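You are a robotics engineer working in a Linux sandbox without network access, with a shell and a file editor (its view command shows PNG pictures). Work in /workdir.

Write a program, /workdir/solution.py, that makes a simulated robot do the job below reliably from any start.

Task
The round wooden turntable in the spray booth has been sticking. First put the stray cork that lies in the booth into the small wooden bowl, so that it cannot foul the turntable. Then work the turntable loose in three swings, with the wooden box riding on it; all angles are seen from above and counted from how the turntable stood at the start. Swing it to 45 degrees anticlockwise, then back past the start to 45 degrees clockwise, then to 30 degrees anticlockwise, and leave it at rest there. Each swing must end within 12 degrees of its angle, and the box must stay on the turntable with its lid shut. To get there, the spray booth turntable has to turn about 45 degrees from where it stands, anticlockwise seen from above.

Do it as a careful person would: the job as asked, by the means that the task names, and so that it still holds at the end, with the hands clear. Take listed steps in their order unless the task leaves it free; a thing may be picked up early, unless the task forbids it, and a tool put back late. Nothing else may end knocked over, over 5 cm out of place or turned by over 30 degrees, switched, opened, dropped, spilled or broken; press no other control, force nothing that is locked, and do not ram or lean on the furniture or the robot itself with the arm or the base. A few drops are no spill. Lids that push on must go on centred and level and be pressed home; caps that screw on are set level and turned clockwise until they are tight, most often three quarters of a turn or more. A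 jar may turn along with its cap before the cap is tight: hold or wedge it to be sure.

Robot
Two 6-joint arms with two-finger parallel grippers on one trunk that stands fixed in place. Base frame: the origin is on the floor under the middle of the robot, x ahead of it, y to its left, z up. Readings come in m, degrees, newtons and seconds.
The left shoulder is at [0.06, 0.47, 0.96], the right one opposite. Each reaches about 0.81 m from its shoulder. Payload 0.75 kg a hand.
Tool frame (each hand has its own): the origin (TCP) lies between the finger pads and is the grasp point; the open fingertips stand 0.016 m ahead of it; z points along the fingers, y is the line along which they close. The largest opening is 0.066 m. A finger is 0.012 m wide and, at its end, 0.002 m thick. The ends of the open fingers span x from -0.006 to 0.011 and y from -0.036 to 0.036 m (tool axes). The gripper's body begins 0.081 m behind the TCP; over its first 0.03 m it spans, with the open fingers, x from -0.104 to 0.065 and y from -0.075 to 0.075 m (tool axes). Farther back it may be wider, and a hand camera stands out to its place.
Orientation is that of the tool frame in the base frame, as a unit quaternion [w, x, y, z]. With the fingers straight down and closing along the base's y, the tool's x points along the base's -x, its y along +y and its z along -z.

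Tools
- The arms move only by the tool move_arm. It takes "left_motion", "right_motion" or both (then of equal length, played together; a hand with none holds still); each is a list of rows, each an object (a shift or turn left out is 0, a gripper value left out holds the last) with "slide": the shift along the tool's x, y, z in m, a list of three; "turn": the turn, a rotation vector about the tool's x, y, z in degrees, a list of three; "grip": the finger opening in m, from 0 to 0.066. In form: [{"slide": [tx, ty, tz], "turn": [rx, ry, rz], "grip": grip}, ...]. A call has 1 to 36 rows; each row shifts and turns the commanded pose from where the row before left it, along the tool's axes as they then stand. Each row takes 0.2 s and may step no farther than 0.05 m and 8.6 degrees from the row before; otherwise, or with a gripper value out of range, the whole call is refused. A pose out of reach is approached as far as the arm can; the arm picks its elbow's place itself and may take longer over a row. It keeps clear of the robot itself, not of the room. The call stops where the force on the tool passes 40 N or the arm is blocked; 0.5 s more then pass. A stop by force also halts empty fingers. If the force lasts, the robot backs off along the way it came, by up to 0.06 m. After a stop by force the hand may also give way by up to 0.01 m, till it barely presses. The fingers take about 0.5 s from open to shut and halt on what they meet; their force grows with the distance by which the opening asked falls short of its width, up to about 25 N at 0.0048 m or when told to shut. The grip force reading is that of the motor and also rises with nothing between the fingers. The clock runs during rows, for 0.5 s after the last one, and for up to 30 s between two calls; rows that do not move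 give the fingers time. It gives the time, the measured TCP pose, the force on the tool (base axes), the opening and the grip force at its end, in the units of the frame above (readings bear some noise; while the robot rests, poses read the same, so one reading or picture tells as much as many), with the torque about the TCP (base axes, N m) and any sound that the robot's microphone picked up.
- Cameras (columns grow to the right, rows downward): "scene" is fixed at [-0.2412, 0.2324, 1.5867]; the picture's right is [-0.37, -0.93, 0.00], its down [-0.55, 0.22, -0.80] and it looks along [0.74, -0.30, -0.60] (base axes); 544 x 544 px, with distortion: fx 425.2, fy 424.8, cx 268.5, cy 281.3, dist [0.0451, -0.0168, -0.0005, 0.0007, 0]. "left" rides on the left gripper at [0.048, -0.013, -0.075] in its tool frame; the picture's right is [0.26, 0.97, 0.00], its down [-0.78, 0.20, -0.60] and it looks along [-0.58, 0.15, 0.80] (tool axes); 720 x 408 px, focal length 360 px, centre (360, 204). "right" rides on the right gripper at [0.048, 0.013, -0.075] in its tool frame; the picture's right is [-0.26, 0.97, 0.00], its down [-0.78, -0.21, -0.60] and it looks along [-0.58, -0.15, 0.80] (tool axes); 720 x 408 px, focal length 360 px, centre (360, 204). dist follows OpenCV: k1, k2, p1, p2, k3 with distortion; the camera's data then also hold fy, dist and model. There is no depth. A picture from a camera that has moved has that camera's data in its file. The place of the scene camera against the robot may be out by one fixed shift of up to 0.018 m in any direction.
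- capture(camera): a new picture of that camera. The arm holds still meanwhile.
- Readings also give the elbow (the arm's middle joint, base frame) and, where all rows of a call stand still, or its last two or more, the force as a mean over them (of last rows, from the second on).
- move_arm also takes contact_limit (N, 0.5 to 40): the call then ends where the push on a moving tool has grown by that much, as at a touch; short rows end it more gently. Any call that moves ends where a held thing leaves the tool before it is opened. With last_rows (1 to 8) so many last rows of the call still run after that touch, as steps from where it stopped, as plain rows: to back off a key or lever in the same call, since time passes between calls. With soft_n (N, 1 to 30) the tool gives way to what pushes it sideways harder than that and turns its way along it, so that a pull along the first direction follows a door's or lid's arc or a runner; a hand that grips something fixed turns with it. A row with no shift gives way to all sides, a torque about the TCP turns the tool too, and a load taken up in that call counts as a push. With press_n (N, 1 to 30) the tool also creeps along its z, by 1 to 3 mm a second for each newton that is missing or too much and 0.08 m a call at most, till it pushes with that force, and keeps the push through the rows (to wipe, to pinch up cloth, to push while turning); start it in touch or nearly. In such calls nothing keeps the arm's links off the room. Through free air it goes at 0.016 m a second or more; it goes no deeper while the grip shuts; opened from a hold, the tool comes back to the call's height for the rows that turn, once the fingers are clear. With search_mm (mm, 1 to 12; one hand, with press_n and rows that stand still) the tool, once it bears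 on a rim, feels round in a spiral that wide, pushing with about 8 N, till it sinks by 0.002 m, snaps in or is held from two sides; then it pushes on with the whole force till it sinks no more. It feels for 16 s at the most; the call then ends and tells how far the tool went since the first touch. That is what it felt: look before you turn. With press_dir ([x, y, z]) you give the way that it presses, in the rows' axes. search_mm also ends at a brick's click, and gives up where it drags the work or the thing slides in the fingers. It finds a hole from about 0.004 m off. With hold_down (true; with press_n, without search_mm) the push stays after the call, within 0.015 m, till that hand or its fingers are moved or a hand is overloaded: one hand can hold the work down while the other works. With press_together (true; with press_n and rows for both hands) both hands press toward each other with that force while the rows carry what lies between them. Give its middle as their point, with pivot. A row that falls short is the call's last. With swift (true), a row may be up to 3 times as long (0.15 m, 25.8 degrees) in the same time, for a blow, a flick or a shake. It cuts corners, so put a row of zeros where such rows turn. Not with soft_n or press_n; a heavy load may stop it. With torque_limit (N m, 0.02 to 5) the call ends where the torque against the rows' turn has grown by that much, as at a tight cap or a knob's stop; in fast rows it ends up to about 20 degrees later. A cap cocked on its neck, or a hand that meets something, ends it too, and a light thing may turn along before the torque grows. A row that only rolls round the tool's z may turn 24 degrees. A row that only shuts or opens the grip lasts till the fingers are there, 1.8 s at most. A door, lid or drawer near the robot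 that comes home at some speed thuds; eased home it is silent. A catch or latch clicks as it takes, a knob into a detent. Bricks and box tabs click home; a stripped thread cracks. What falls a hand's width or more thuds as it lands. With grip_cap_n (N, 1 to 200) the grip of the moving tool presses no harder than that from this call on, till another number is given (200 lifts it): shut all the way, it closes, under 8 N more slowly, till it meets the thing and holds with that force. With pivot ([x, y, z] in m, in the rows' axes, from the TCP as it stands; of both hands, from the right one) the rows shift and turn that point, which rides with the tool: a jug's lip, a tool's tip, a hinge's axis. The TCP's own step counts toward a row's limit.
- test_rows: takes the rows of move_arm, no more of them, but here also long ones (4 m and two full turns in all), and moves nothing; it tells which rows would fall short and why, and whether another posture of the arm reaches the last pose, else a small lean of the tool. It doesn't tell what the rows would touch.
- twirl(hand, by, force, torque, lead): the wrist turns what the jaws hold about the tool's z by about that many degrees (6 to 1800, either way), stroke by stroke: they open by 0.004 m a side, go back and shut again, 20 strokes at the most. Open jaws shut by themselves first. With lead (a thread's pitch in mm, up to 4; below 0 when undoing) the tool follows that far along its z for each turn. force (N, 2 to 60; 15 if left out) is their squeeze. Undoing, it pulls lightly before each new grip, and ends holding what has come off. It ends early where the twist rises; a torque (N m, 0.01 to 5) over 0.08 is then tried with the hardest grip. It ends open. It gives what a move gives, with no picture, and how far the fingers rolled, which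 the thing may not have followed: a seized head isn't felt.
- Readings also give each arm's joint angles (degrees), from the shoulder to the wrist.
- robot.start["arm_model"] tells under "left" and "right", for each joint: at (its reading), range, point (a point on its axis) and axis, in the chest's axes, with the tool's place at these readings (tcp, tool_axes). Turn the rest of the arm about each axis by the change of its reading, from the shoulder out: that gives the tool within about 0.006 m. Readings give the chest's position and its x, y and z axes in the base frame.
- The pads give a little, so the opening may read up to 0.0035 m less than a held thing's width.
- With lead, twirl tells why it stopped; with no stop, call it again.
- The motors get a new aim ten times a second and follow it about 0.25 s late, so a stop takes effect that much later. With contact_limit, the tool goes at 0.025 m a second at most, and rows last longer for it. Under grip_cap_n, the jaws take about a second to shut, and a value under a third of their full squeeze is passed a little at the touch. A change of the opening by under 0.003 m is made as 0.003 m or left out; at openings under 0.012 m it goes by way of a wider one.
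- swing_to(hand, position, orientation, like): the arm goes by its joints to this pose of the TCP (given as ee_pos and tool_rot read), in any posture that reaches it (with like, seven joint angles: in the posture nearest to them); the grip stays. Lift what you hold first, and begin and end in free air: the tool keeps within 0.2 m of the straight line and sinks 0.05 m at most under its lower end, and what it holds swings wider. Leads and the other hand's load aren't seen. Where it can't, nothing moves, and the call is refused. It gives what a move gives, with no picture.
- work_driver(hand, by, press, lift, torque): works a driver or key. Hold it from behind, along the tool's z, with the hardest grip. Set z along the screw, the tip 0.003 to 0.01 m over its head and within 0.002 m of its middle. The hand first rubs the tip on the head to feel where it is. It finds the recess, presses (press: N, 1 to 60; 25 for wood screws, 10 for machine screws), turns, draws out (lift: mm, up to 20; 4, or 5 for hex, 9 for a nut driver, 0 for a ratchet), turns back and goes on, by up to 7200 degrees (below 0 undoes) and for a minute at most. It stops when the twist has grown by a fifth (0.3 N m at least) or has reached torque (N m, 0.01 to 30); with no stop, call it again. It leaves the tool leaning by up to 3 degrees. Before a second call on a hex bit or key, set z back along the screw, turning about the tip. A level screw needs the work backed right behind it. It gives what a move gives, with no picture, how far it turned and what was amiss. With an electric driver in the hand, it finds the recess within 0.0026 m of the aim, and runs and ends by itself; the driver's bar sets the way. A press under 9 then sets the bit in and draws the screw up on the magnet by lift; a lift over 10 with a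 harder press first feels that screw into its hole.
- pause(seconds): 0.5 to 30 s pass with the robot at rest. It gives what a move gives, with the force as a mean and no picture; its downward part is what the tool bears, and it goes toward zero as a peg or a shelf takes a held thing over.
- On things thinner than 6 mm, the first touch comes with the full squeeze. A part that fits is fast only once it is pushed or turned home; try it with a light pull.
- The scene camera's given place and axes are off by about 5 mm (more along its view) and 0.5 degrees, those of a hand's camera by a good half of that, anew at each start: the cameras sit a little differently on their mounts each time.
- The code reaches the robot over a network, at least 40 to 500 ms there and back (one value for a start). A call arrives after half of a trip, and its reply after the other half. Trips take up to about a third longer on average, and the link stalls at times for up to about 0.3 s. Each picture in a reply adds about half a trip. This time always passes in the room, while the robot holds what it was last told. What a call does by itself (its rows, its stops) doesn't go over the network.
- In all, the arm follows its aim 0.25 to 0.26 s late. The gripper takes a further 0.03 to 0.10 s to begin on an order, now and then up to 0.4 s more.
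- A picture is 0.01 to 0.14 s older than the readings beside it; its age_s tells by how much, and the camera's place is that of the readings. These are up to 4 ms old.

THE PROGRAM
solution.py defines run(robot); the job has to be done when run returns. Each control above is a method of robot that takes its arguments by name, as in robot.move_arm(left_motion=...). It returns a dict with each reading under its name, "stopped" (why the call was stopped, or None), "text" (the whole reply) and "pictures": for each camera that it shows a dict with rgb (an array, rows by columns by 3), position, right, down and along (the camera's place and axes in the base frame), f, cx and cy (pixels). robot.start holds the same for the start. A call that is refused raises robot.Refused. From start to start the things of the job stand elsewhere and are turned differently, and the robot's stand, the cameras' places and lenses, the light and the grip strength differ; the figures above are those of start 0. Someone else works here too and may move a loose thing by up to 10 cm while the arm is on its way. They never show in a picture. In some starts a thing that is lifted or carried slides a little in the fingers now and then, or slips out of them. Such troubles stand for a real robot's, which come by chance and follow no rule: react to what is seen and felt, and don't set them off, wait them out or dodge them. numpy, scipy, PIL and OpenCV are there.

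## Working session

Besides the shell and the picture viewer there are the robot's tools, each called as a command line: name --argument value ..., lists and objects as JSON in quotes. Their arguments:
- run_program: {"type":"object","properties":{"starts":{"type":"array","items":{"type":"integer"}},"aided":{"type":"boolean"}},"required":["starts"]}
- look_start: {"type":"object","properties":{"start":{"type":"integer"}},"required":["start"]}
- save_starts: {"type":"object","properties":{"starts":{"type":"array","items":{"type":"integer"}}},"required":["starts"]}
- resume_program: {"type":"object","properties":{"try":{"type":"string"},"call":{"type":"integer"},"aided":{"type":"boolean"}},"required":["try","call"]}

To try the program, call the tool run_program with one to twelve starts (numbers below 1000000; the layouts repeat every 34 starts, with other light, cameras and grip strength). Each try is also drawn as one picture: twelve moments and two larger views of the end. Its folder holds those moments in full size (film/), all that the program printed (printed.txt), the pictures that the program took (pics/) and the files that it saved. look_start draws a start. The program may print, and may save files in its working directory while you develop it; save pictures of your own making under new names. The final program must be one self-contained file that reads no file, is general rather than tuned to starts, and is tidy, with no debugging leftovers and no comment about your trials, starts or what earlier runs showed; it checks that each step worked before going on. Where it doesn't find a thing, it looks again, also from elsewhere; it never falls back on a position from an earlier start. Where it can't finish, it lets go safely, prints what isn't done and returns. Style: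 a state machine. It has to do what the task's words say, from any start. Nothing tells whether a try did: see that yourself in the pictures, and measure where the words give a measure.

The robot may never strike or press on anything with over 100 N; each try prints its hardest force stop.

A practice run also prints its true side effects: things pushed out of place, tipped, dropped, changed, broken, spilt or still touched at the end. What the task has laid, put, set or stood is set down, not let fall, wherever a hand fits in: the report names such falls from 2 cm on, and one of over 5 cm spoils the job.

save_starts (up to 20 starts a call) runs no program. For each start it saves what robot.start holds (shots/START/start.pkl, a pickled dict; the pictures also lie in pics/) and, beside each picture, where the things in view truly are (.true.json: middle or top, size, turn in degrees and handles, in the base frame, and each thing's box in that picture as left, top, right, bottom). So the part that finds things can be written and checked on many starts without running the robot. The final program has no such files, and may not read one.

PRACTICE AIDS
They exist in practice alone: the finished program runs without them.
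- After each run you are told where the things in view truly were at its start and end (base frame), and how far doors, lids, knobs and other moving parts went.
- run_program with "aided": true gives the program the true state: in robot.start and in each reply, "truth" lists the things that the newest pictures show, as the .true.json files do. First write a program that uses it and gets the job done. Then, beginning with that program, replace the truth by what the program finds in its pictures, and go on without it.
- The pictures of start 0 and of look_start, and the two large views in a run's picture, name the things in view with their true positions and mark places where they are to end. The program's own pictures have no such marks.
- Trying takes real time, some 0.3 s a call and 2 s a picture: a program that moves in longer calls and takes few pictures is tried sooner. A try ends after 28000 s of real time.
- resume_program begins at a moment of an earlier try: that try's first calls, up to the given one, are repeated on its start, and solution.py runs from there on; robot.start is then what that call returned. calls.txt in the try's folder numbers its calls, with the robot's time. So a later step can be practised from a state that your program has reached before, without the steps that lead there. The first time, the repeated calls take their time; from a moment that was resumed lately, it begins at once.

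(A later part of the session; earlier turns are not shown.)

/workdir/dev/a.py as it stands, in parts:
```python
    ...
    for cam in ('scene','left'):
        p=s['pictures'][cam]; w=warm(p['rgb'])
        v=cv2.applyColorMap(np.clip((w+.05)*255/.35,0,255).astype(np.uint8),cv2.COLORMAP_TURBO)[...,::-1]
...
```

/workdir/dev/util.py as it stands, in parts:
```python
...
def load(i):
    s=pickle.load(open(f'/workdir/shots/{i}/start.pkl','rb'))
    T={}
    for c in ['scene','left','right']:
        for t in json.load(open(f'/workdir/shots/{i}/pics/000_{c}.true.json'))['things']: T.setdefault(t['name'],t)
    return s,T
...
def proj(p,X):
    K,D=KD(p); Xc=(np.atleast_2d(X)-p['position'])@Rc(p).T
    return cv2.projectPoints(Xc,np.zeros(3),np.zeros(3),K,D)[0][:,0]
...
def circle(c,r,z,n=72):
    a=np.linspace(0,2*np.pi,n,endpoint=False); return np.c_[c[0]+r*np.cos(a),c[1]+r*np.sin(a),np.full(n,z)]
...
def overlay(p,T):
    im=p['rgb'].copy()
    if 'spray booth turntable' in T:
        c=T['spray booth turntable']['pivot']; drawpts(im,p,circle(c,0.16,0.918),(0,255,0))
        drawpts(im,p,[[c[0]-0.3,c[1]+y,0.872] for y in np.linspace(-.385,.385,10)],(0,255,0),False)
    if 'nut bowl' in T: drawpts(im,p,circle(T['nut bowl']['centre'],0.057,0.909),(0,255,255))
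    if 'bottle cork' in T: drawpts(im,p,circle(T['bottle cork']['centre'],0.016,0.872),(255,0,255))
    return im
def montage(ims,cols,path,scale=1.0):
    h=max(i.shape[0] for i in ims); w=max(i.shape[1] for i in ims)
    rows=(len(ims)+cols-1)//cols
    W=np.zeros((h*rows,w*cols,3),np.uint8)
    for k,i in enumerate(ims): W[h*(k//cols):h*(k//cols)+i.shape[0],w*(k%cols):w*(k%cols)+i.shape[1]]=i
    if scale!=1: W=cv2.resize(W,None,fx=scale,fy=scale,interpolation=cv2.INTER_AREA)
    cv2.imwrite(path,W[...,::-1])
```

View /workdir/pics/a.png

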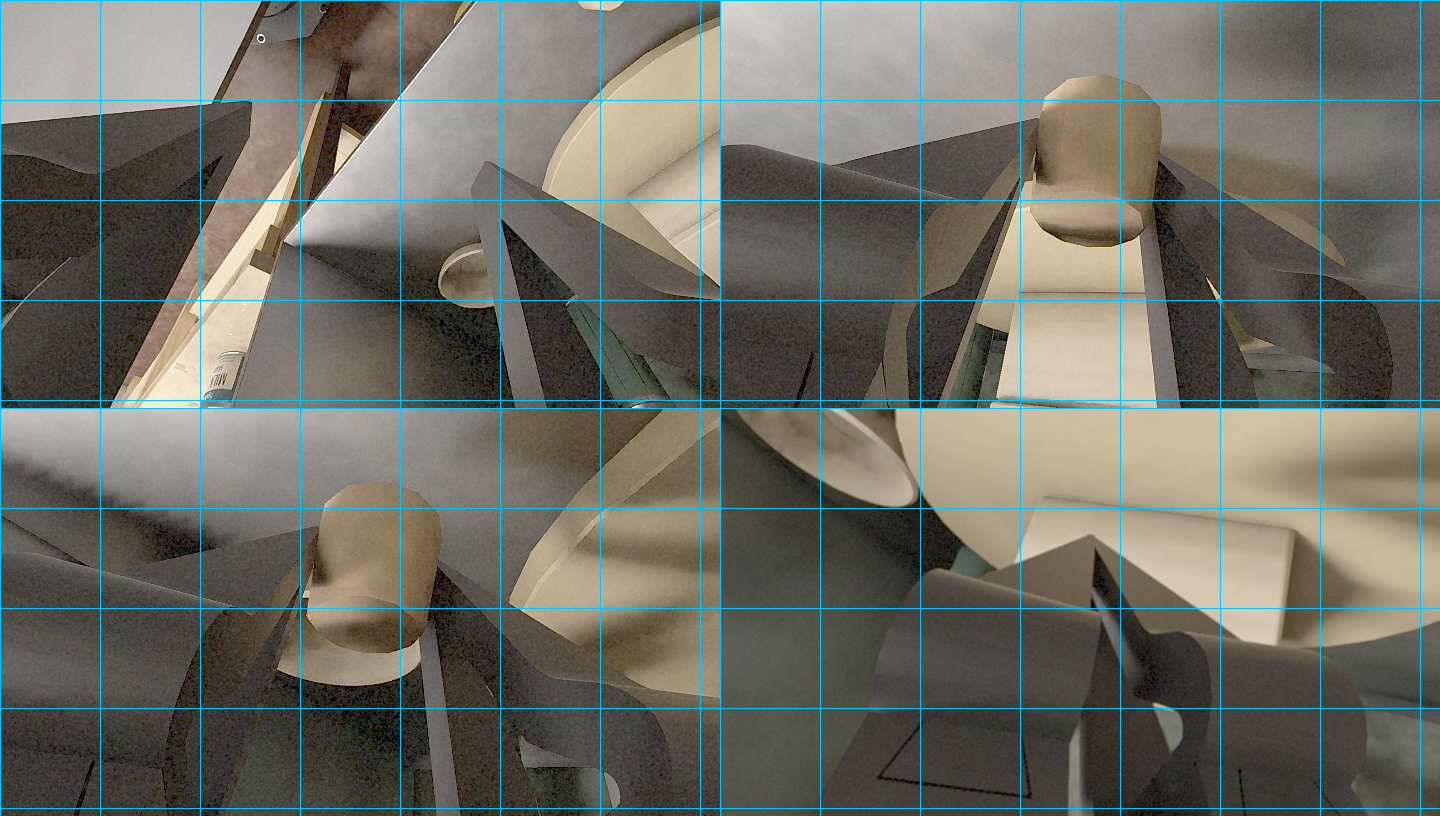

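```bash
cd /workdir/dev; cat > p1_vision.py <<'EOF'
"""Put the cork into the bowl, then work the spray booth turntable loose in three swings.

The left hand does the job. It finds things by fitting their known outlines to its pictures, so
that close work is measured from the hand itself. It turns the disc with its shut fingertips
pressed on the top near the rim, and reads the angle off the box that rides on it.
"""
from collections import namedtuple

import cv2
import numpy as np
from scipy.ndimage import gaussian_filter1d, map_coordinates
from scipy.spatial.transform import Rotation

SWINGS = (45.0, -45.0, 30.0)
SWING_LIMIT = 12.0

# Sizes of the booth and its things (m). Heights are in the base frame.
FLOOR = 0.872
BOOTH_FRONT, BOOTH_BACK, BOOTH_SIDE = 0.30, 0.30, 0.385  # from the turntable's axis
DISC_RADIUS, DISC_UNDER, DISC_TOP = 0.16, 0.900, 0.918
BOX_SIZE = np.array([0.102, 0.132, 0.083])
BOWL_RADIUS, BOWL_HEIGHT, BOWL_BASE = 0.0575, 0.037, 0.007
CORK_HEIGHT = 0.030
UP = np.array([0.0, 0.0, 1.0])


# ---------------------------------------------------------------- geometry

def turn(axis, degrees):
    return Rotation.from_euler(axis, degrees, degrees=True).as_matrix()


def level(degrees):
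    """The level unit vector that points this way."""
    return np.array([np.cos(np.radians(degrees)), np.sin(np.radians(degrees)), 0.0])


def bearing(vector):
    return np.degrees(np.arctan2(vector[1], vector[0]))


def apart(a, b):
    """Distance as seen from above."""
    return np.linalg.norm((np.asarray(a) - b)[..., :2], axis=-1)


def at_height(point, z):
    return np.array([point[0], point[1], z])


def wrap(degrees, period):
    return (degrees + period / 2) % period - period / 2


def lathe(profile, sides):
    """Points on a round body, given as (radius, height) pairs."""
    ring = np.array([level(a) for a in np.arange(sides) * 360 / sides])
    return np.vstack([radius * ring + height * UP for radius, height in profile])


def grid(*ranges):
    return np.stack(np.meshgrid(*ranges, indexing="ij"), -1).reshape(-1, len(ranges))


def span(half, step):
    count = int(round(half / step))
    return np.arange(-count, count + 1) * step


# A thing's points are given from its reference place, which rests at the given height.
Shape = namedtuple("Shape", "points height radius")
DISC = Shape(lathe([(DISC_RADIUS, 0), (DISC_RADIUS, DISC_UNDER - DISC_TOP)], 48),
             DISC_TOP, DISC_RADIUS)
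BOWL = Shape(lathe([(BOWL_RADIUS, 0), (0.054, -0.012), (0.045, -0.025), (0.030, -BOWL_HEIGHT)], 24),
             FLOOR + BOWL_HEIGHT, BOWL_RADIUS)
CORK = Shape(lathe([(0.0160, -CORK_HEIGHT / 2), (0.0125, CORK_HEIGHT / 2)], 16),
             FLOOR + CORK_HEIGHT / 2, 0.018)
BOX_CORNERS = grid([-0.5, 0.5], [-0.5, 0.5], [0, 1]) * BOX_SIZE

# Where the fingers show in the left hand's picture (px), open and on the cork.
OPEN_FINGERS = ([(0, 124), (251, 101), (250, 137), (110, 408), (0, 408)],
                [(486, 161), (720, 285), (720, 408), (513, 408), (471, 188)])
HOLDING_FINGERS = ([(0, 144), (110, 160), (318, 118), (320, 150), (217, 408), (0, 408)],
                   [(438, 152), (585, 260), (720, 290), (720, 408), (437, 408), (420, 215)])


# ---------------------------------------------------------------- seeing

class View:
    """A picture with its camera, a map of how wooden each pixel looks, and what is hidden."""

    def __init__(self, picture, fingers=()):
        self.origin = np.array(picture["position"], float)
        self.axes = np.array([picture[name] for name in ("right", "down", "along")], float)
        self.focal = np.array([picture["f"], picture.get("fy", picture["f"])])
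        self.centre = np.array([picture["cx"], picture["cy"]])
        self.radial = np.array(picture.get("dist", (0.0, 0.0)), float)[:2]
        rgb = cv2.GaussianBlur(np.asarray(picture["rgb"], np.float32), (0, 0), 1.0)
        red, green, blue = np.moveaxis(rgb, 2, 0)
        # The booth is grey, so the cooler pixels tell the camera's colour cast.
        cast = np.percentile(((red + 3) / (blue + 3))[red >= np.percentile(red, 40)], 15)
        self.wood = (red - min(cast, 1.25) * blue) / (red + 90)
        self.light = np.log(red + 40)
        self.ruddy = (red - green) / (red + 90)
        self.hidden = np.zeros(red.shape, np.uint8)
        for finger in fingers:
            self.hide(finger, 10)

    def hide(self, pixels, margin):
        polygon = [np.clip(pixels, -5000, 5000).astype(np.int32)]
        cv2.fillPoly(self.hidden, polygon, 1)
        cv2.polylines(self.hidden, polygon, True, 1, 2 * margin)

    def hide_body(self, points, margin):
        points = points[self.depth(points) > 0.02]
        if len(points) > 2:
            self.hide(cv2.convexHull(self.project(points).astype(np.float32))[:, 0], margin)

    def depth(self, points):
        return (points - self.origin) @ self.axes[2]

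    def project(self, points):
        local = (points - self.origin) @ self.axes.T
        flat = local[..., :2] / np.maximum(local[..., 2:], 0.01)
        square = np.minimum((flat ** 2).sum(-1, keepdims=True), 1.5)
        return flat * (1 + square * (self.radial[0] + square * self.radial[1])) * self.focal + self.centre

    def sample(self, image, pixels):
        return map_coordinates(image, [pixels[..., 1], pixels[..., 0]], order=1, mode="nearest")

    def shows(self, pixels):
        rows, columns = self.hidden.shape
        x, y = np.moveaxis(np.round(pixels).astype(int), -1, 0)
        inside = (x > 1) & (x < columns - 2) & (y > 1) & (y < rows - 2)
        return inside & (self.hidden[np.clip(y, 0, rows - 1), np.clip(x, 0, columns - 1)] == 0)

    def scale(self, places):
        """Pixels to a metre at these places."""
        return self.focal[0] / np.maximum(self.depth(places), 0.03)

    def outline(self, points, places, count):
        """Pixels round a convex body's silhouette, with their outward normals, for each place."""
        pixels = self.project(places[:, None] + points)
        middle = pixels.mean(1, keepdims=True)
        normals = lathe([(1, 0)], 2 * count)[:, :2]
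        rays = normals[::2]
        support = ((pixels - middle) @ normals.T).max(1)
        lengths = support[:, None] / np.maximum(rays @ normals.T, 1e-6)
        return middle + lengths.min(2)[..., None] * rays, normals[lengths.argmin(2)]

    def grounded(self, place, height):
        """The place at a known height, by range and bearing, which a nodding camera leaves true."""
        ray = place - self.origin
        reach = np.sqrt(max(ray @ ray - (height - self.origin[2]) ** 2, 1e-6))
        return at_height(self.origin + reach * level(bearing(ray)), height)

    def straighten(self, place, height):
        """Nod the camera till this place lies at its known height; gives the place then."""
        true = self.grounded(place, height)
        nod = Rotation.align_vectors([true - self.origin], [place - self.origin])[0]
        self.axes = self.axes @ nod.as_matrix().T
        return true


def outline_match(view, points, places, width, count=24):
    """For each place, how much of the visible outline has wood within and none without, and how
    much of the outline is visible. The two sides are compared this far (m) from the outline."""
    pixels, normals = view.outline(points, places, count)
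    offset = normals * np.maximum(width * view.scale(places), 2.0)[:, None, None]
    visible = view.shows(pixels - offset) & view.shows(pixels + offset)
    within, without = view.sample(view.wood, pixels - offset), view.sample(view.wood, pixels + offset)
    contrast = np.clip((within - without) / (0.025 + 0.3 * np.maximum(within, 0)), 0, 1)
    contrast *= np.clip((within - 0.04) / 0.04, 0, 1)
    return (contrast * visible).sum(1) / np.maximum(visible.sum(1), 1), visible.mean(1)


def fit_outline(view, points, place, width, height_doubt):
    """Shift a body till its outline lies on the picture's edges, looked for within width (m)."""
    start = place = np.array(place, float)
    edges = view.wood + 0.08 * view.light
    probes = np.vstack([np.zeros(3), 0.001 * np.eye(3)])
    for narrowing in (1.0, 1.0, 0.6, 0.6, 0.35, 0.35):
        pixels, normals = view.outline(points, place + probes, 64)
        slopes = np.einsum("kij,ij->ik", pixels[1:] - pixels[0], normals[0]) / 0.001
        half = int(np.clip(narrowing * width * view.scale(place), 3, 40))
        steps = np.arange(-half, half + 1.0)
        lines = pixels[0][:, None] + steps[:, None] * normals[0][:, None]
        fall = -gaussian_filter1d(view.sample(edges, lines), 1.0, order=1, mode="nearest")
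        fall = np.maximum(fall, 0) * view.shows(lines)
        strength = fall.max(1) * view.shows(pixels[0])
        peak = (fall * (1 - 0.5 * (steps / half) ** 2)).argmax(1)
        close = fall * (np.abs(steps - steps[peak][:, None]) <= 1)
        misses = (close @ steps) / (close.sum(1) + 1e-9)
        trust = np.minimum(strength / (np.percentile(strength, 85) + 1e-9), 1) ** 2
        prior = np.diag(1 / np.array([0.05, 0.05, height_doubt]))
        shift = np.zeros(3)
        for _ in range(4):
            weight = np.sqrt(trust / (1 + ((misses - slopes @ shift) / (0.3 * half)) ** 2)) / 4
            shift = np.linalg.lstsq(np.vstack([slopes * weight[:, None], prior]),
                                    np.r_[misses * weight, prior @ (start - place)], rcond=None)[0]
        place = place + shift
    return place


Sighting = namedtuple("Sighting", "place match visible")


def find(view, shape, near, within, allowed=None, least_visible=0.4):
    """Look for a thing within this distance of a place. Gives where it seems to be, or None."""
    step = np.clip(shape.radius / 9, 0.004, 0.012)
    # A camera that points a few degrees off makes far things seem too high or too low.
    doubt = 0.004 + 0.06 * apart(near, view.origin)
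    rises = span(doubt, 0.012) if shape.radius > 0.03 else [0.0]
    places = grid(span(within, step), span(within, step), rises) + at_height(near, shape.height)
    keep = (apart(places, near) <= within) & (view.depth(places) > 0.05)
    if allowed is not None:
        keep &= allowed(places)
    places = places[keep]
    rough = view.project(places[:, None] + 0.6 * shape.points[::7])
    wooden = (view.sample(view.wood, rough) > 0.07) & view.shows(rough)
    places = places[wooden.mean(1) > least_visible / 2]
    if not len(places):
        return None
    parts = [outline_match(view, shape.points[::2], part, step)
             for part in np.array_split(places, len(places) // 2000 + 1)]
    match, visible = np.concatenate(parts, axis=1)
    merit = (match - 0.4) * visible * (visible > 0.8 * least_visible)
    best = None
    for _ in range(4):
        if merit.max() < 0.06:
            break
        seed = places[merit.argmax()]
        merit[apart(places, seed) < 0.5 * shape.radius] = 0
        place = fit_outline(view, shape.points, seed, 1.5 * step, doubt)
        (fits,), (shown,) = outline_match(view, shape.points, place[None], 0.5 * step, 48)
        if fits > 0.6 and shown >= least_visible and abs(place[2] - shape.height) < 0.012 + 2 * doubt:
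            if best is None or (fits - 0.4) * shown > (best.match - 0.4) * best.visible:
                best = Sighting(place, fits, shown)
    return best


def box_match(view, place, yaws, shifts, blur):
    """How well the box's visible edges lie on the picture's, for each yaw and shift."""
    layers = [cv2.GaussianBlur(layer, (0, 0), blur) for layer in (0.25 * view.light, view.wood)]
    slopes = [(cv2.Sobel(layer, -1, 1, 0) * blur / 8, cv2.Sobel(layer, -1, 0, 1) * blur / 8)
              for layer in layers]
    along = np.linspace(0.1, 0.9, 7)[:, None]
    scores = []
    for yaw in yaws:
        corners = BOX_CORNERS[[0, 2, 6, 4]] @ turn("z", yaw).T + place
        facing = (view.origin - (corners + np.roll(corners, -1, 0)) / 2)
        facing = (facing * (corners + np.roll(corners, -1, 0) - 2 * place)).sum(1) > 0
        ends = []
        for k in range(4):
            a, b, rise = corners[k], corners[(k + 1) % 4], BOX_SIZE[2] * UP
            ends.append((a + rise, b + rise))
            if facing[k]:
                ends.append((a, b))
            if facing[k] != facing[k - 1]:
                ends.append((a, a + rise))
        points = np.array([a + along * (b - a) for a, b in ends])
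        pixels = view.project(points + shifts[:, None, None])
        tangent = pixels[:, :, -1:] - pixels[:, :, :1]
        tangent /= np.linalg.norm(tangent, axis=-1, keepdims=True)
        across = [view.sample(dx, pixels) * tangent[..., 1] - view.sample(dy, pixels) * tangent[..., 0]
                  for dx, dy in slopes]
        scores.append((np.tanh(np.hypot(*across) / 0.012) * view.shows(pixels)).mean((1, 2)))
    return np.array(scores)


BoxSighting = namedtuple("BoxSighting", "place yaw match")


def find_box(view, disc):
    """The box on the disc: its place and its yaw, which repeats every half turn; or None."""
    place, yaw = disc, 0.0
    for yaw_span, yaw_step, half, step, blur in ((90, 5, 0.105, 0.007, 2.5), (7, 1, 0.008, 0.002, 1.2)):
        yaws, shifts = yaw + span(yaw_span, yaw_step), grid(span(half, step), span(half, step), [0.0])
        scores = box_match(view, place, yaws, shifts, blur)
        i, j = np.unravel_index(scores.argmax(), scores.shape)
        place, yaw = place + shifts[j], yaws[i]
    return BoxSighting(place, yaw, scores.max()) if scores.max() > 0.4 else None
EOF
cat > t1.py <<'EOF'
import time
from util import *
from p1_vision import *
np.set_printoptions(precision=3, suppress=True, linewidth=170)
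def f(s,true,v,shape):
    if s is None: return 'None'.ljust(44)
    g=v.grounded(s.place,shape.height) if v.hand else s.place
    return f'{((g-true)[:2]*1000).round().astype(int)} dz{(s.place[2]-shape.height)*1000:4.0f} m{s.match:.2f} v{s.visible:.2f}'.ljust(44)
for cam in ('scene','left'):
  for i in range(24):
    s,T=load(i); t0=time.time()
    v=View(s['pictures'][cam], OPEN_FINGERS if cam=='left' else ()); v.hand=cam=='left'
    c=np.array(T['spray booth turntable']['pivot'])
    d=find(v,DISC,np.array([0.67,0.27,0]),0.2,least_visible=0.3)
    out=f(d,c,v,DISC)
    if d and v.hand:
        dp=v.straighten(d.place,DISC_TOP); b=find_box(v,dp)
        out+=str(b and (((b.place-dp)*1000).round()[:2],b.yaw,b.match.round(2)))
    if not v.hand:
        dp=at_height(c,DISC_TOP)
        v.hide_body(DISC.points+(d.place if d else dp),3); v.hide_body(lathe([(0.085,0),(0.085,0.083)],12)+dp,3)
        def allowed(P): return (P[:,0]>c[0]-0.31)&(np.abs(P[:,1]-c[1])<0.39)&(apart(P,c)>0.16)
        b=find(v,BOWL,c,0.5,allowed); out+=f(b,np.array(T['nut bowl']['centre']),v,BOWL)
        if b: v.hide_body(BOWL.points+b.place,2)
        k=find(v,CORK,c,0.5,allowed,0.5); out+=f(k,np.array(T['bottle cork']['centre']),v,CORK)
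    print(cam[0],i,out.replace('np.float64',''),round(time.time()-t0,1))
EOF
python3 t1.py | tr -s ' '
```

```text
s 0 [ -8 -13] dz 2 m0.74 v1.00 [-59 5] dz 42 m0.92 v1.00 [ -8 -13] dz 4 m1.00 v1.00 1.1
s 1 [ 10 -20] dz 5 m0.96 v0.62 None [ 18 -26] dz -5 m0.96 v1.00 0.6
s 2 None [-11 19] dz 15 m0.99 v1.00 [-5 8] dz 0 m0.99 v1.00 0.4
s 3 [ 12 -14] dz -11 m1.00 v0.48 [-3 7] dz 20 m1.00 v1.00 [ 10 -11] dz -5 m0.99 v1.00 0.5
s 4 [0 9] dz -4 m0.80 v0.44 [-6 16] dz 9 m0.71 v0.94 None 0.5
s 5 [-32 -7] dz 37 m0.63 v0.83 [-47 4] dz 43 m0.95 v1.00 [ 5 -14] dz 3 m1.00 v1.00 0.8
s 6 [-2 4] dz 3 m0.94 v1.00 [-19 5] dz 34 m0.75 v1.00 [2 3] dz 0 m1.00 v1.00 0.7
s 7 [-2 -1] dz 2 m0.94 v0.65 [-26 16] dz 34 m0.95 v1.00 [ 0 -2] dz -0 m1.00 v1.00 0.6
s 8 [ 37 -10] dz -14 m0.71 v0.77 [-20 10] dz 39 m0.89 v1.00 [12 -3] dz 12 m1.00 v1.00 0.7
s 9 None [-8 17] dz 3 m0.74 v1.00 [ 2 10] dz -1 m0.98 v1.00 1.0
s 10 [-3 4] dz 19 m0.75 v0.52 [-9 9] dz 23 m0.97 v1.00 [9 1] dz 2 m1.00 v1.00 0.6
s 11 [19 -2] dz -10 m0.69 v0.83 [-36 17] dz 41 m0.83 v1.00 [ 7 -3] dz 5 m1.00 v1.00 1.0
s 12 [18 5] dz -13 m1.00 v0.38 [ 5 22] dz 17 m0.71 v1.00 [-136 -170] dz -3 m0.76 v1.00 0.4
s 13 None [-26 24] dz 27 m0.86 v1.00 [2 4] dz 3 m1.00 v1.00 0.5
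s 14 [ 1 -1] dz -12 m1.00 v0.52 [-12 12] dz 16 m1.00 v1.00 [-2 0] dz -4 m0.99 v1.00 0.5
s 15 [61 14] dz -41 m0.73 v0.40 [-28 22] dz 44 m0.91 v1.00 [24 -5] dz -2 m0.99 v1.00 0.8
s 16 [6 2] dz -6 m0.97 v1.00 [-8 7] dz 19 m0.98 v1.00 [6 4] dz 0 m1.00 v1.00 0.8
s 17 [-2 0] dz 16 m0.74 v0.48 [-9 7] dz 23 m0.83 v1.00 [ 9 -2] dz 3 m1.00 v1.00 0.6
s 18 [ 5 -10] dz 5 m1.00 v1.00 [-5 -8] dz 19 m1.00 v1.00 [ 6 -10] dz 3 m1.00 v1.00 0.5
s 19 [-8 -3] dz 1 m0.96 v1.00 [-34 7] dz 29 m0.96 v1.00 [-13 -1] dz 4 m1.00 v1.00 0.6
s 20 [-11 -5] dz 2 m0.62 v1.00 [-37 8] dz 34 m0.97 v1.00 [-6 -8] dz -3 m1.00 v1.00 0.5
s 21 [-10 -6] dz 6 m0.74 v1.00 [-15 -6] dz 26 m1.00 v1.00 [-6 -6] dz 2 m1.00 v1.00 0.5
s 22 [ 9 12] dz -5 m0.90 v0.44 [ 3 17] dz 3 m0.98 v1.00 [ 8 12] dz -5 m1.00 v1.00 0.3
s 23 [ 31 -28] dz -30 m0.62 v0.60 [-44 6] dz 32 m0.93 v1.00 [ 4 -15] dz -5 m0.98 v1.00 0.7
l 0 [-71 29] dz 54 m0.79 v0.50 (array([-58., 65.]), (63.0), (0.43)) 0.5
l 1 [ -2 -19] dz 29 m0.88 v0.67 (array([-113., 7.]), (-5.0), (0.56)) 0.6
l 2 [-3 -6] dz 1 m0.94 v0.81 (array([-113., 0.]), (0.0), (0.58)) 0.5
l 3 [ -9 -12] dz 10 m0.95 v0.48 (array([-111., 0.]), (80.0), (0.49)) 0.6
l 4 [-54 -1] dz 32 m0.81 v0.65 (array([-5., 16.]), (-84.0), (0.55)) 0.6
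l 5 [-20 19] dz 22 m0.69 v0.77 (array([-15., -4.]), (-2.0), (0.53)) 0.5
l 6 [-7 16] dz 15 m0.74 v0.77 (array([-5., 2.]), (-1.0), (0.75)) 0.5
l 7 [ 3 -6] dz -2 m0.96 v0.48 None 0.5
l 8 [-2 36] dz 4 m0.74 v0.79 (array([-1., 0.]), (6.0), (0.79)) 0.5
l 9 [-52 0] dz 23 m0.71 v0.65 (array([-9., 10.]), (-89.0), (0.52)) 0.5
l 10 [ 7 -10] dz -14 m0.67 v0.75 (array([ 2., -2.]), (0.0), (0.71)) 0.5
l 11 [-6 0] dz 2 m0.79 v1.00 (array([-8., 0.]), (-2.0), (0.8)) 0.5
l 12 [ 8 -25] dz -16 m0.66 v0.75 (array([ 2., -2.]), (-2.0), (0.8)) 0.4
l 13 [-1 -9] dz 2 m0.71 v0.77 (array([-10., 2.]), (-4.0), (0.66)) 0.4
l 14 [-2 10] dz -1 m0.76 v1.00 (array([-5., 0.]), (1.0), (0.86)) 0.4
l 15 [-82 -4] dz 46 m0.72 v0.75 (array([-81., 44.]), (45.0), (0.56)) 0.5
l 16 [-21 -1] dz 22 m0.75 v0.42 None 0.5
l 17 [-8 -8] dz 1 m0.77 v0.79 (array([-1., 5.]), (2.0), (0.74)) 0.5
l 18 [-79 -11] dz 46 m0.65 v0.81 (array([-92., 35.]), (57.0), (0.58)) 0.5
l 19 [ 5 -11] dz -2 m0.90 v0.56 (array([48., 93.]), (76.0), (0.48)) 0.5
l 20 [-20 -26] dz 14 m0.63 v0.81 (array([-9., 5.]), (7.0), (0.66)) 0.5
l 21 [-54 9] dz 29 m0.70 v0.77 (array([-88., 35.]), (52.0), (0.53)) 0.5
l 22 [ 7 -6] dz -5 m0.90 v0.83 (array([-113., 14.]), (-16.0), (0.59)) 0.5
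l 23 [-64 -4] dz 44 m0.70 v0.71 (array([-9., 9.]), (87.0), (0.54)) 0.5
```

```bash
cd /workdir/dev; python3 - <<'EOF'
import re
s=open('p1_vision.py').read()
s=s.replace("        self.light = np.log(red + 40)\n","        self.light = np.log(red + 40)\n        self.edges = red - min(cast, 1.25) * blue + 0.15 * red\n")
s=s.replace("    edges = view.wood + 0.08 * view.light\n","").replace("view.sample(edges, lines)","view.sample(view.edges, lines)")
open('p1_vision.py','w').write(s)
EOF
cat >> util.py <<'EOF'
def crop_fit(v,rgb,pts,place,size=400,pad=1.35,im=None):
    px,_=v.outline(pts,np.array(place)[None],64); px=px[0]
    c=(px.max(0)+px.min(0))/2; h=(px.max(0)-px.min(0)).max()/2*pad; k=size/(2*h)
    M=np.array([[k,0,size/2-k*c[0]],[0,k,size/2-k*c[1]]])
    im=cv2.warpAffine((255*(rgb/255.)**0.7).astype(np.uint8),M,(size,size),flags=cv2.INTER_CUBIC)
    for q in px:
        cv2.circle(im,tuple(((q*k+M[:,2])*16).astype(int).tolist()),20,(0,255,0) if v.shows(q) else (255,0,0),-1,cv2.LINE_AA,4)
    return im
def pics(run):
    L=pickle.load(open(f'/workdir/runs/{run}/log.pkl','rb')); T={}; out=[]; last={}
    for t,r in L:
        last={**last,**r}
        for x in r.get('truth',[]): T[x['name']]=x
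        for c,p in r.get('pictures',{}).items():
            if c!='right': out.append((t,c,p,dict(T),last))
    return out
EOF
cat > a.py <<'EOF'
from util import *
from p1_vision import *
np.set_printoptions(precision=1, suppress=True, linewidth=170)
ims=[]
for run in ('004_start0','004_start2'):
    n=0
    for t,c,p,T,last in pics(run):
        if c!='left': continue
        v=View(p,OPEN_FINGERS)
        if t=='cap cork' and n<2: shape,name=CORK,'bottle cork'; n+=1
        elif t in('cap bowl open','cap bowl after'): shape,name=BOWL,'nut bowl'
        else: continue
        true=at_height(T[name]['centre'],shape.height)
        s=find(v,shape,true,0.1)
        print(run,t,s and ((s.place-true)*1000,round(s.match,2),s.visible))
        ims.append(crop_fit(v,p['rgb'],shape.points,s.place if s else true,300))
for i in (16,18):
    s,T=load(i); p=s['pictures']['scene']; v=View(p); c=at_height(T['spray booth turntable']['pivot'],DISC_TOP)
    d=find(v,DISC,c,0.05); ims.append(crop_fit(v,p['rgb'],DISC.points,d.place,300,1.1))
    b=find(v,BOWL,np.array(T['nut bowl']['centre']),0.05); ims.append(crop_fit(v,p['rgb'],BOWL.points,b.place,300))
    print((d.place-c)*1000,(b.place-T['nut bowl']['centre'])*1000)
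montage(ims,4,'../pics/a.png')
EOF
python3 a.py
```

```text
004_start0 cap bowl open (array([ 3.5,  4.6, -0.2]), np.float64(0.94), np.float64(0.9375))
004_start0 cap cork (array([ 8.9,  3.4, -3.7]), np.float64(0.95), np.float64(1.0))
004_start0 cap cork (array([ 5.3,  0.5, -3.1]), np.float64(0.99), np.float64(1.0))
004_start0 cap bowl after (array([ 3.4,  4.1, -0.1]), np.float64(0.96), np.float64(0.9166666666666666))
004_start2 cap bowl open (array([ 4.9, -2.7,  6. ]), np.float64(0.7), np.float64(0.9791666666666666))
004_start2 cap cork (array([ 2.5, -8. ,  1.5]), np.float64(1.0), np.float64(1.0))
004_start2 cap cork (array([-0.5, -6.5,  1.2]), np.float64(1.0), np.float64(1.0))
004_start2 cap bowl after (array([-4.1,  0.1,  6.2]), np.float64(0.86), np.float64(0.9166666666666666))
[ 10.4   2.5 -13.4] [-2.7  5.  25.9]
[ 8.8 -8.3 -1.6] [-0.1 -8.5 29.3]
```

View /workdir/pics/a.png

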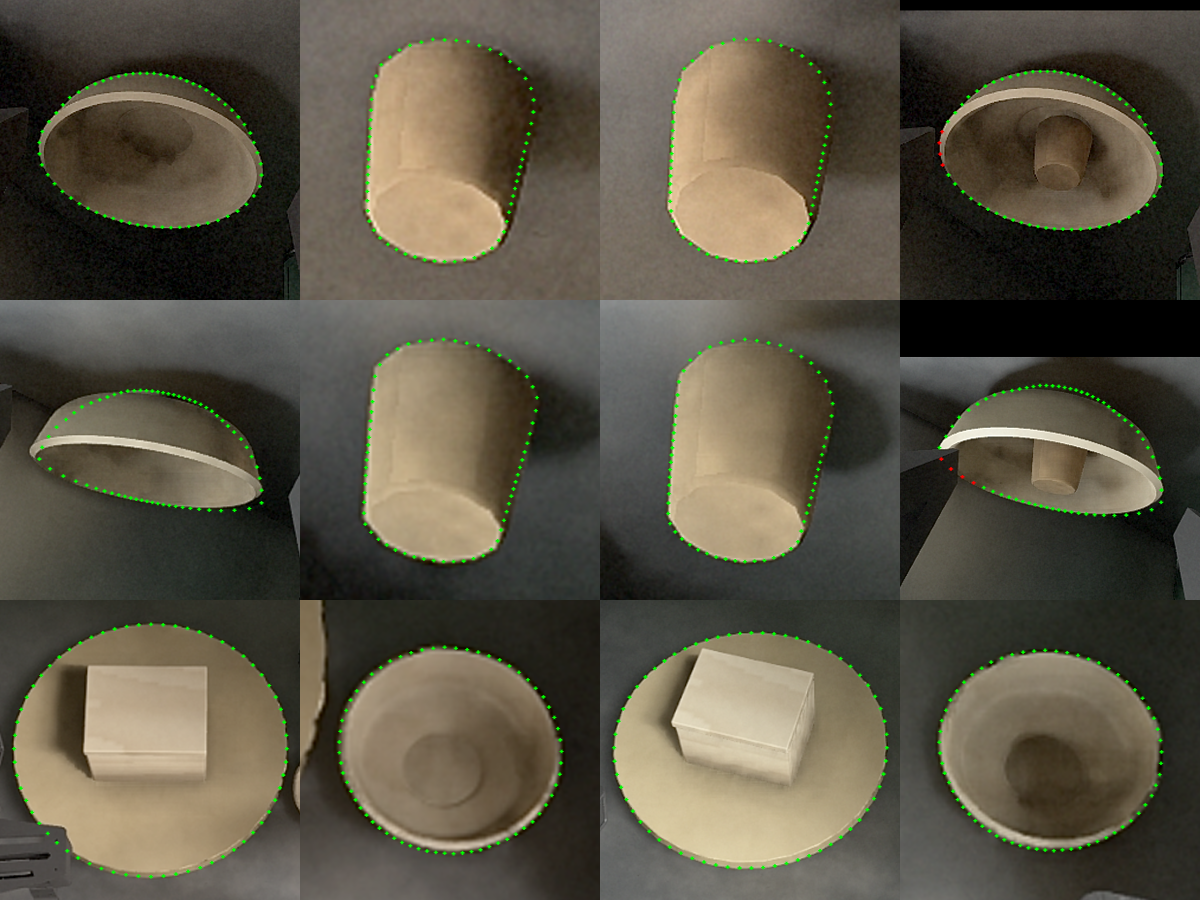

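```bash
cd /workdir/dev; python3 - <<'EOF'
s=open('p1_vision.py').read()
a=s.index("# A thing's points"); b=s.index("BOX_CORNERS =")
s=s[:a]+'''# A shape's points are given from its reference place, which rests at the given height.
# Its load is the room taken by what rides on it and may hide its outline.
Shape = namedtuple("Shape", "points height radius load", defaults=[None])
DISC = Shape(lathe([(DISC_RADIUS, 0), (DISC_RADIUS, DISC_UNDER - DISC_TOP)], 48),
             DISC_TOP, DISC_RADIUS, lathe([(BOX_RADIUS, 0), (BOX_RADIUS, BOX_SIZE[2])], 12))
BOWL = Shape(lathe([(BOWL_RADIUS, 0), (0.0545, -0.012), (0.047, -0.026), (0.033, -BOWL_HEIGHT)], 24),
             FLOOR + BOWL_HEIGHT, BOWL_RADIUS)
CORK = Shape(lathe([(0.0158, -CORK_HEIGHT / 2), (0.0127, CORK_HEIGHT / 2)], 16),
             FLOOR + CORK_HEIGHT / 2, 0.018)
'''+s[b:]
s=s.replace("BOX_SIZE = np.array([0.102, 0.132, 0.083])","BOX_SIZE, BOX_RADIUS = np.array([0.102, 0.132, 0.083]), 0.085")
a=s.index("    def outline(self"); b=s.index("    def grounded")
s=s[:a]+'''    def outline(self, shape, places, count):
        """For a convex shape at each place: pixels round its silhouette, their outward normals,
        and which of them its load leaves free."""
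        normals = lathe([(1, 0)], 2 * count)[:, :2]
        rays = normals[::2]
        corners = self.project(places[:, None] + shape.points)
        middle = corners.mean(1, keepdims=True)
        support = ((corners - middle) @ normals.T).max(1)
        lengths = support[:, None] / np.maximum(rays @ normals.T, 1e-6)
        pixels = middle + lengths.min(2)[..., None] * rays
        free = np.ones(pixels.shape[:2], bool)
        if shape.load is not None:
            load = (self.project(places[:, None] + shape.load) @ rays.T).max(1, keepdims=True)
            free = (pixels @ rays.T > load).any(2)
        return pixels, normals[lengths.argmin(2)], free

'''+s[b:]
s=s.replace("def outline_match(view, points, places","def outline_match(view, shape, places").replace("    pixels, normals = view.outline(points, places, count)","    pixels, normals, free = view.outline(shape, places, count)")
s=s.replace("visible = view.shows(pixels - offset) & view","visible = free & view.shows(pixels - offset) & view")
s=s.replace("def fit_outline(view, points,","def fit_outline(view, shape,").replace("pixels, normals = view.outline(points, place + probes, 64)","pixels, normals, free = view.outline(shape, place + probes, 64)")
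s=s.replace("fall.max(1) * view.shows(pixels[0])","fall.max(1) * (free[0] & view.shows(pixels[0]))")
s=s.replace("outline_match(view, shape.points[::2], part, step)","outline_match(view, shape, part, step)").replace("fit_outline(view, shape.points, seed","fit_outline(view, shape, seed").replace("outline_match(view, shape.points, place[None]","outline_match(view, shape, place[None]")
s=s.replace("(90, 5, 0.105, 0.007, 2.5)","(90, 5, within, 0.007, 2.5)").replace("def find_box(view, disc):","def find_box(view, disc, within):")
open('p1_vision.py','w').write(s)
s=open('util.py').read().replace("px,_=v.outline","px,_,_=v.outline"); open('util.py','w').write(s)
s=open('t1.py').read().replace("find_box(v,dp)","find_box(v,dp,0.021)").replace("('scene','left')","('left',)"); open('t1.py','w').write(s)
EOF
python3 t1.py | tr -s ' '
```

```text
l 0 [40 29] dz -8 m0.72 v0.38 (array([-15., 10.]), (-87.0), (0.61)) 0.2
l 1 [ 5 -18] dz 25 m0.85 v0.67 None 0.3
l 2 [ 3 -5] dz -2 m0.99 v0.71 (array([-8., 2.]), (2.0), (0.56)) 0.2
l 3 [ -2 -12] dz 7 m0.94 v0.48 None 0.2
l 4 [6 5] dz -6 m1.00 v0.44 (array([-11., 0.]), (-6.0), (0.74)) 0.3
l 5 [-15 20] dz 18 m1.00 v0.48 (array([-5., -2.]), (1.0), (0.54)) 0.2
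l 6 [-2 16] dz 11 m1.00 v0.50 (array([1., 0.]), (1.0), (0.8)) 0.2
l 7 [ 5 -8] dz -3 m1.00 v0.46 None 0.1
l 8 [ 3 36] dz 2 m1.00 v0.52 (array([-5., 0.]), (5.0), (0.81)) 0.2
l 9 [15 8] dz -25 m1.00 v0.40 (array([-2., -4.]), (1.0), (0.71)) 0.2
l 10 [ 9 -11] dz -15 m0.92 v0.48 (array([ 2., -2.]), (1.0), (0.69)) 0.2
l 11 [-2 0] dz 0 m1.00 v0.71 (array([-8., 0.]), (-3.0), (0.79)) 0.3
l 12 [ 2 -28] dz -11 m1.00 v0.46 (array([-3., 2.]), (-2.0), (0.86)) 0.2
l 13 [ 8 -9] dz -3 m1.00 v0.48 (array([-7., -2.]), (-5.0), (0.74)) 0.2
l 14 [ 3 10] dz -3 m1.00 v0.73 (array([-7., 2.]), (3.0), (0.86)) 0.2
l 15 [-10 5] dz 2 m0.91 v0.52 (array([-10., 2.]), (-5.0), (0.79)) 0.2
l 16 [-3 -3] dz 14 m0.77 v0.31 (array([-23., 2.]), (-7.0), (0.43)) 0.2
l 17 [11 -1] dz -13 m0.89 v0.52 (array([12., 0.]), (3.0), (0.68)) 0.2
l 18 [-3 2] dz -4 m1.00 v0.60 (array([-9., -2.]), (-4.0), (0.83)) 0.2
l 19 [ 5 -12] dz -1 m1.00 v0.50 None 0.1
l 20 [ 26 -18] dz -17 m0.86 v0.58 (array([2., 0.]), (2.0), (0.63)) 0.3
l 21 [23 21] dz -22 m1.00 v0.54 (array([-5., -4.]), (0.0), (0.86)) 0.2
l 22 [11 -6] dz -7 m1.00 v0.71 (array([-21., 0.]), (-2.0), (0.54)) 0.2
l 23 [-2 8] dz 3 m1.00 v0.48 (array([-9., 2.]), (-3.0), (0.77)) 0.2
```

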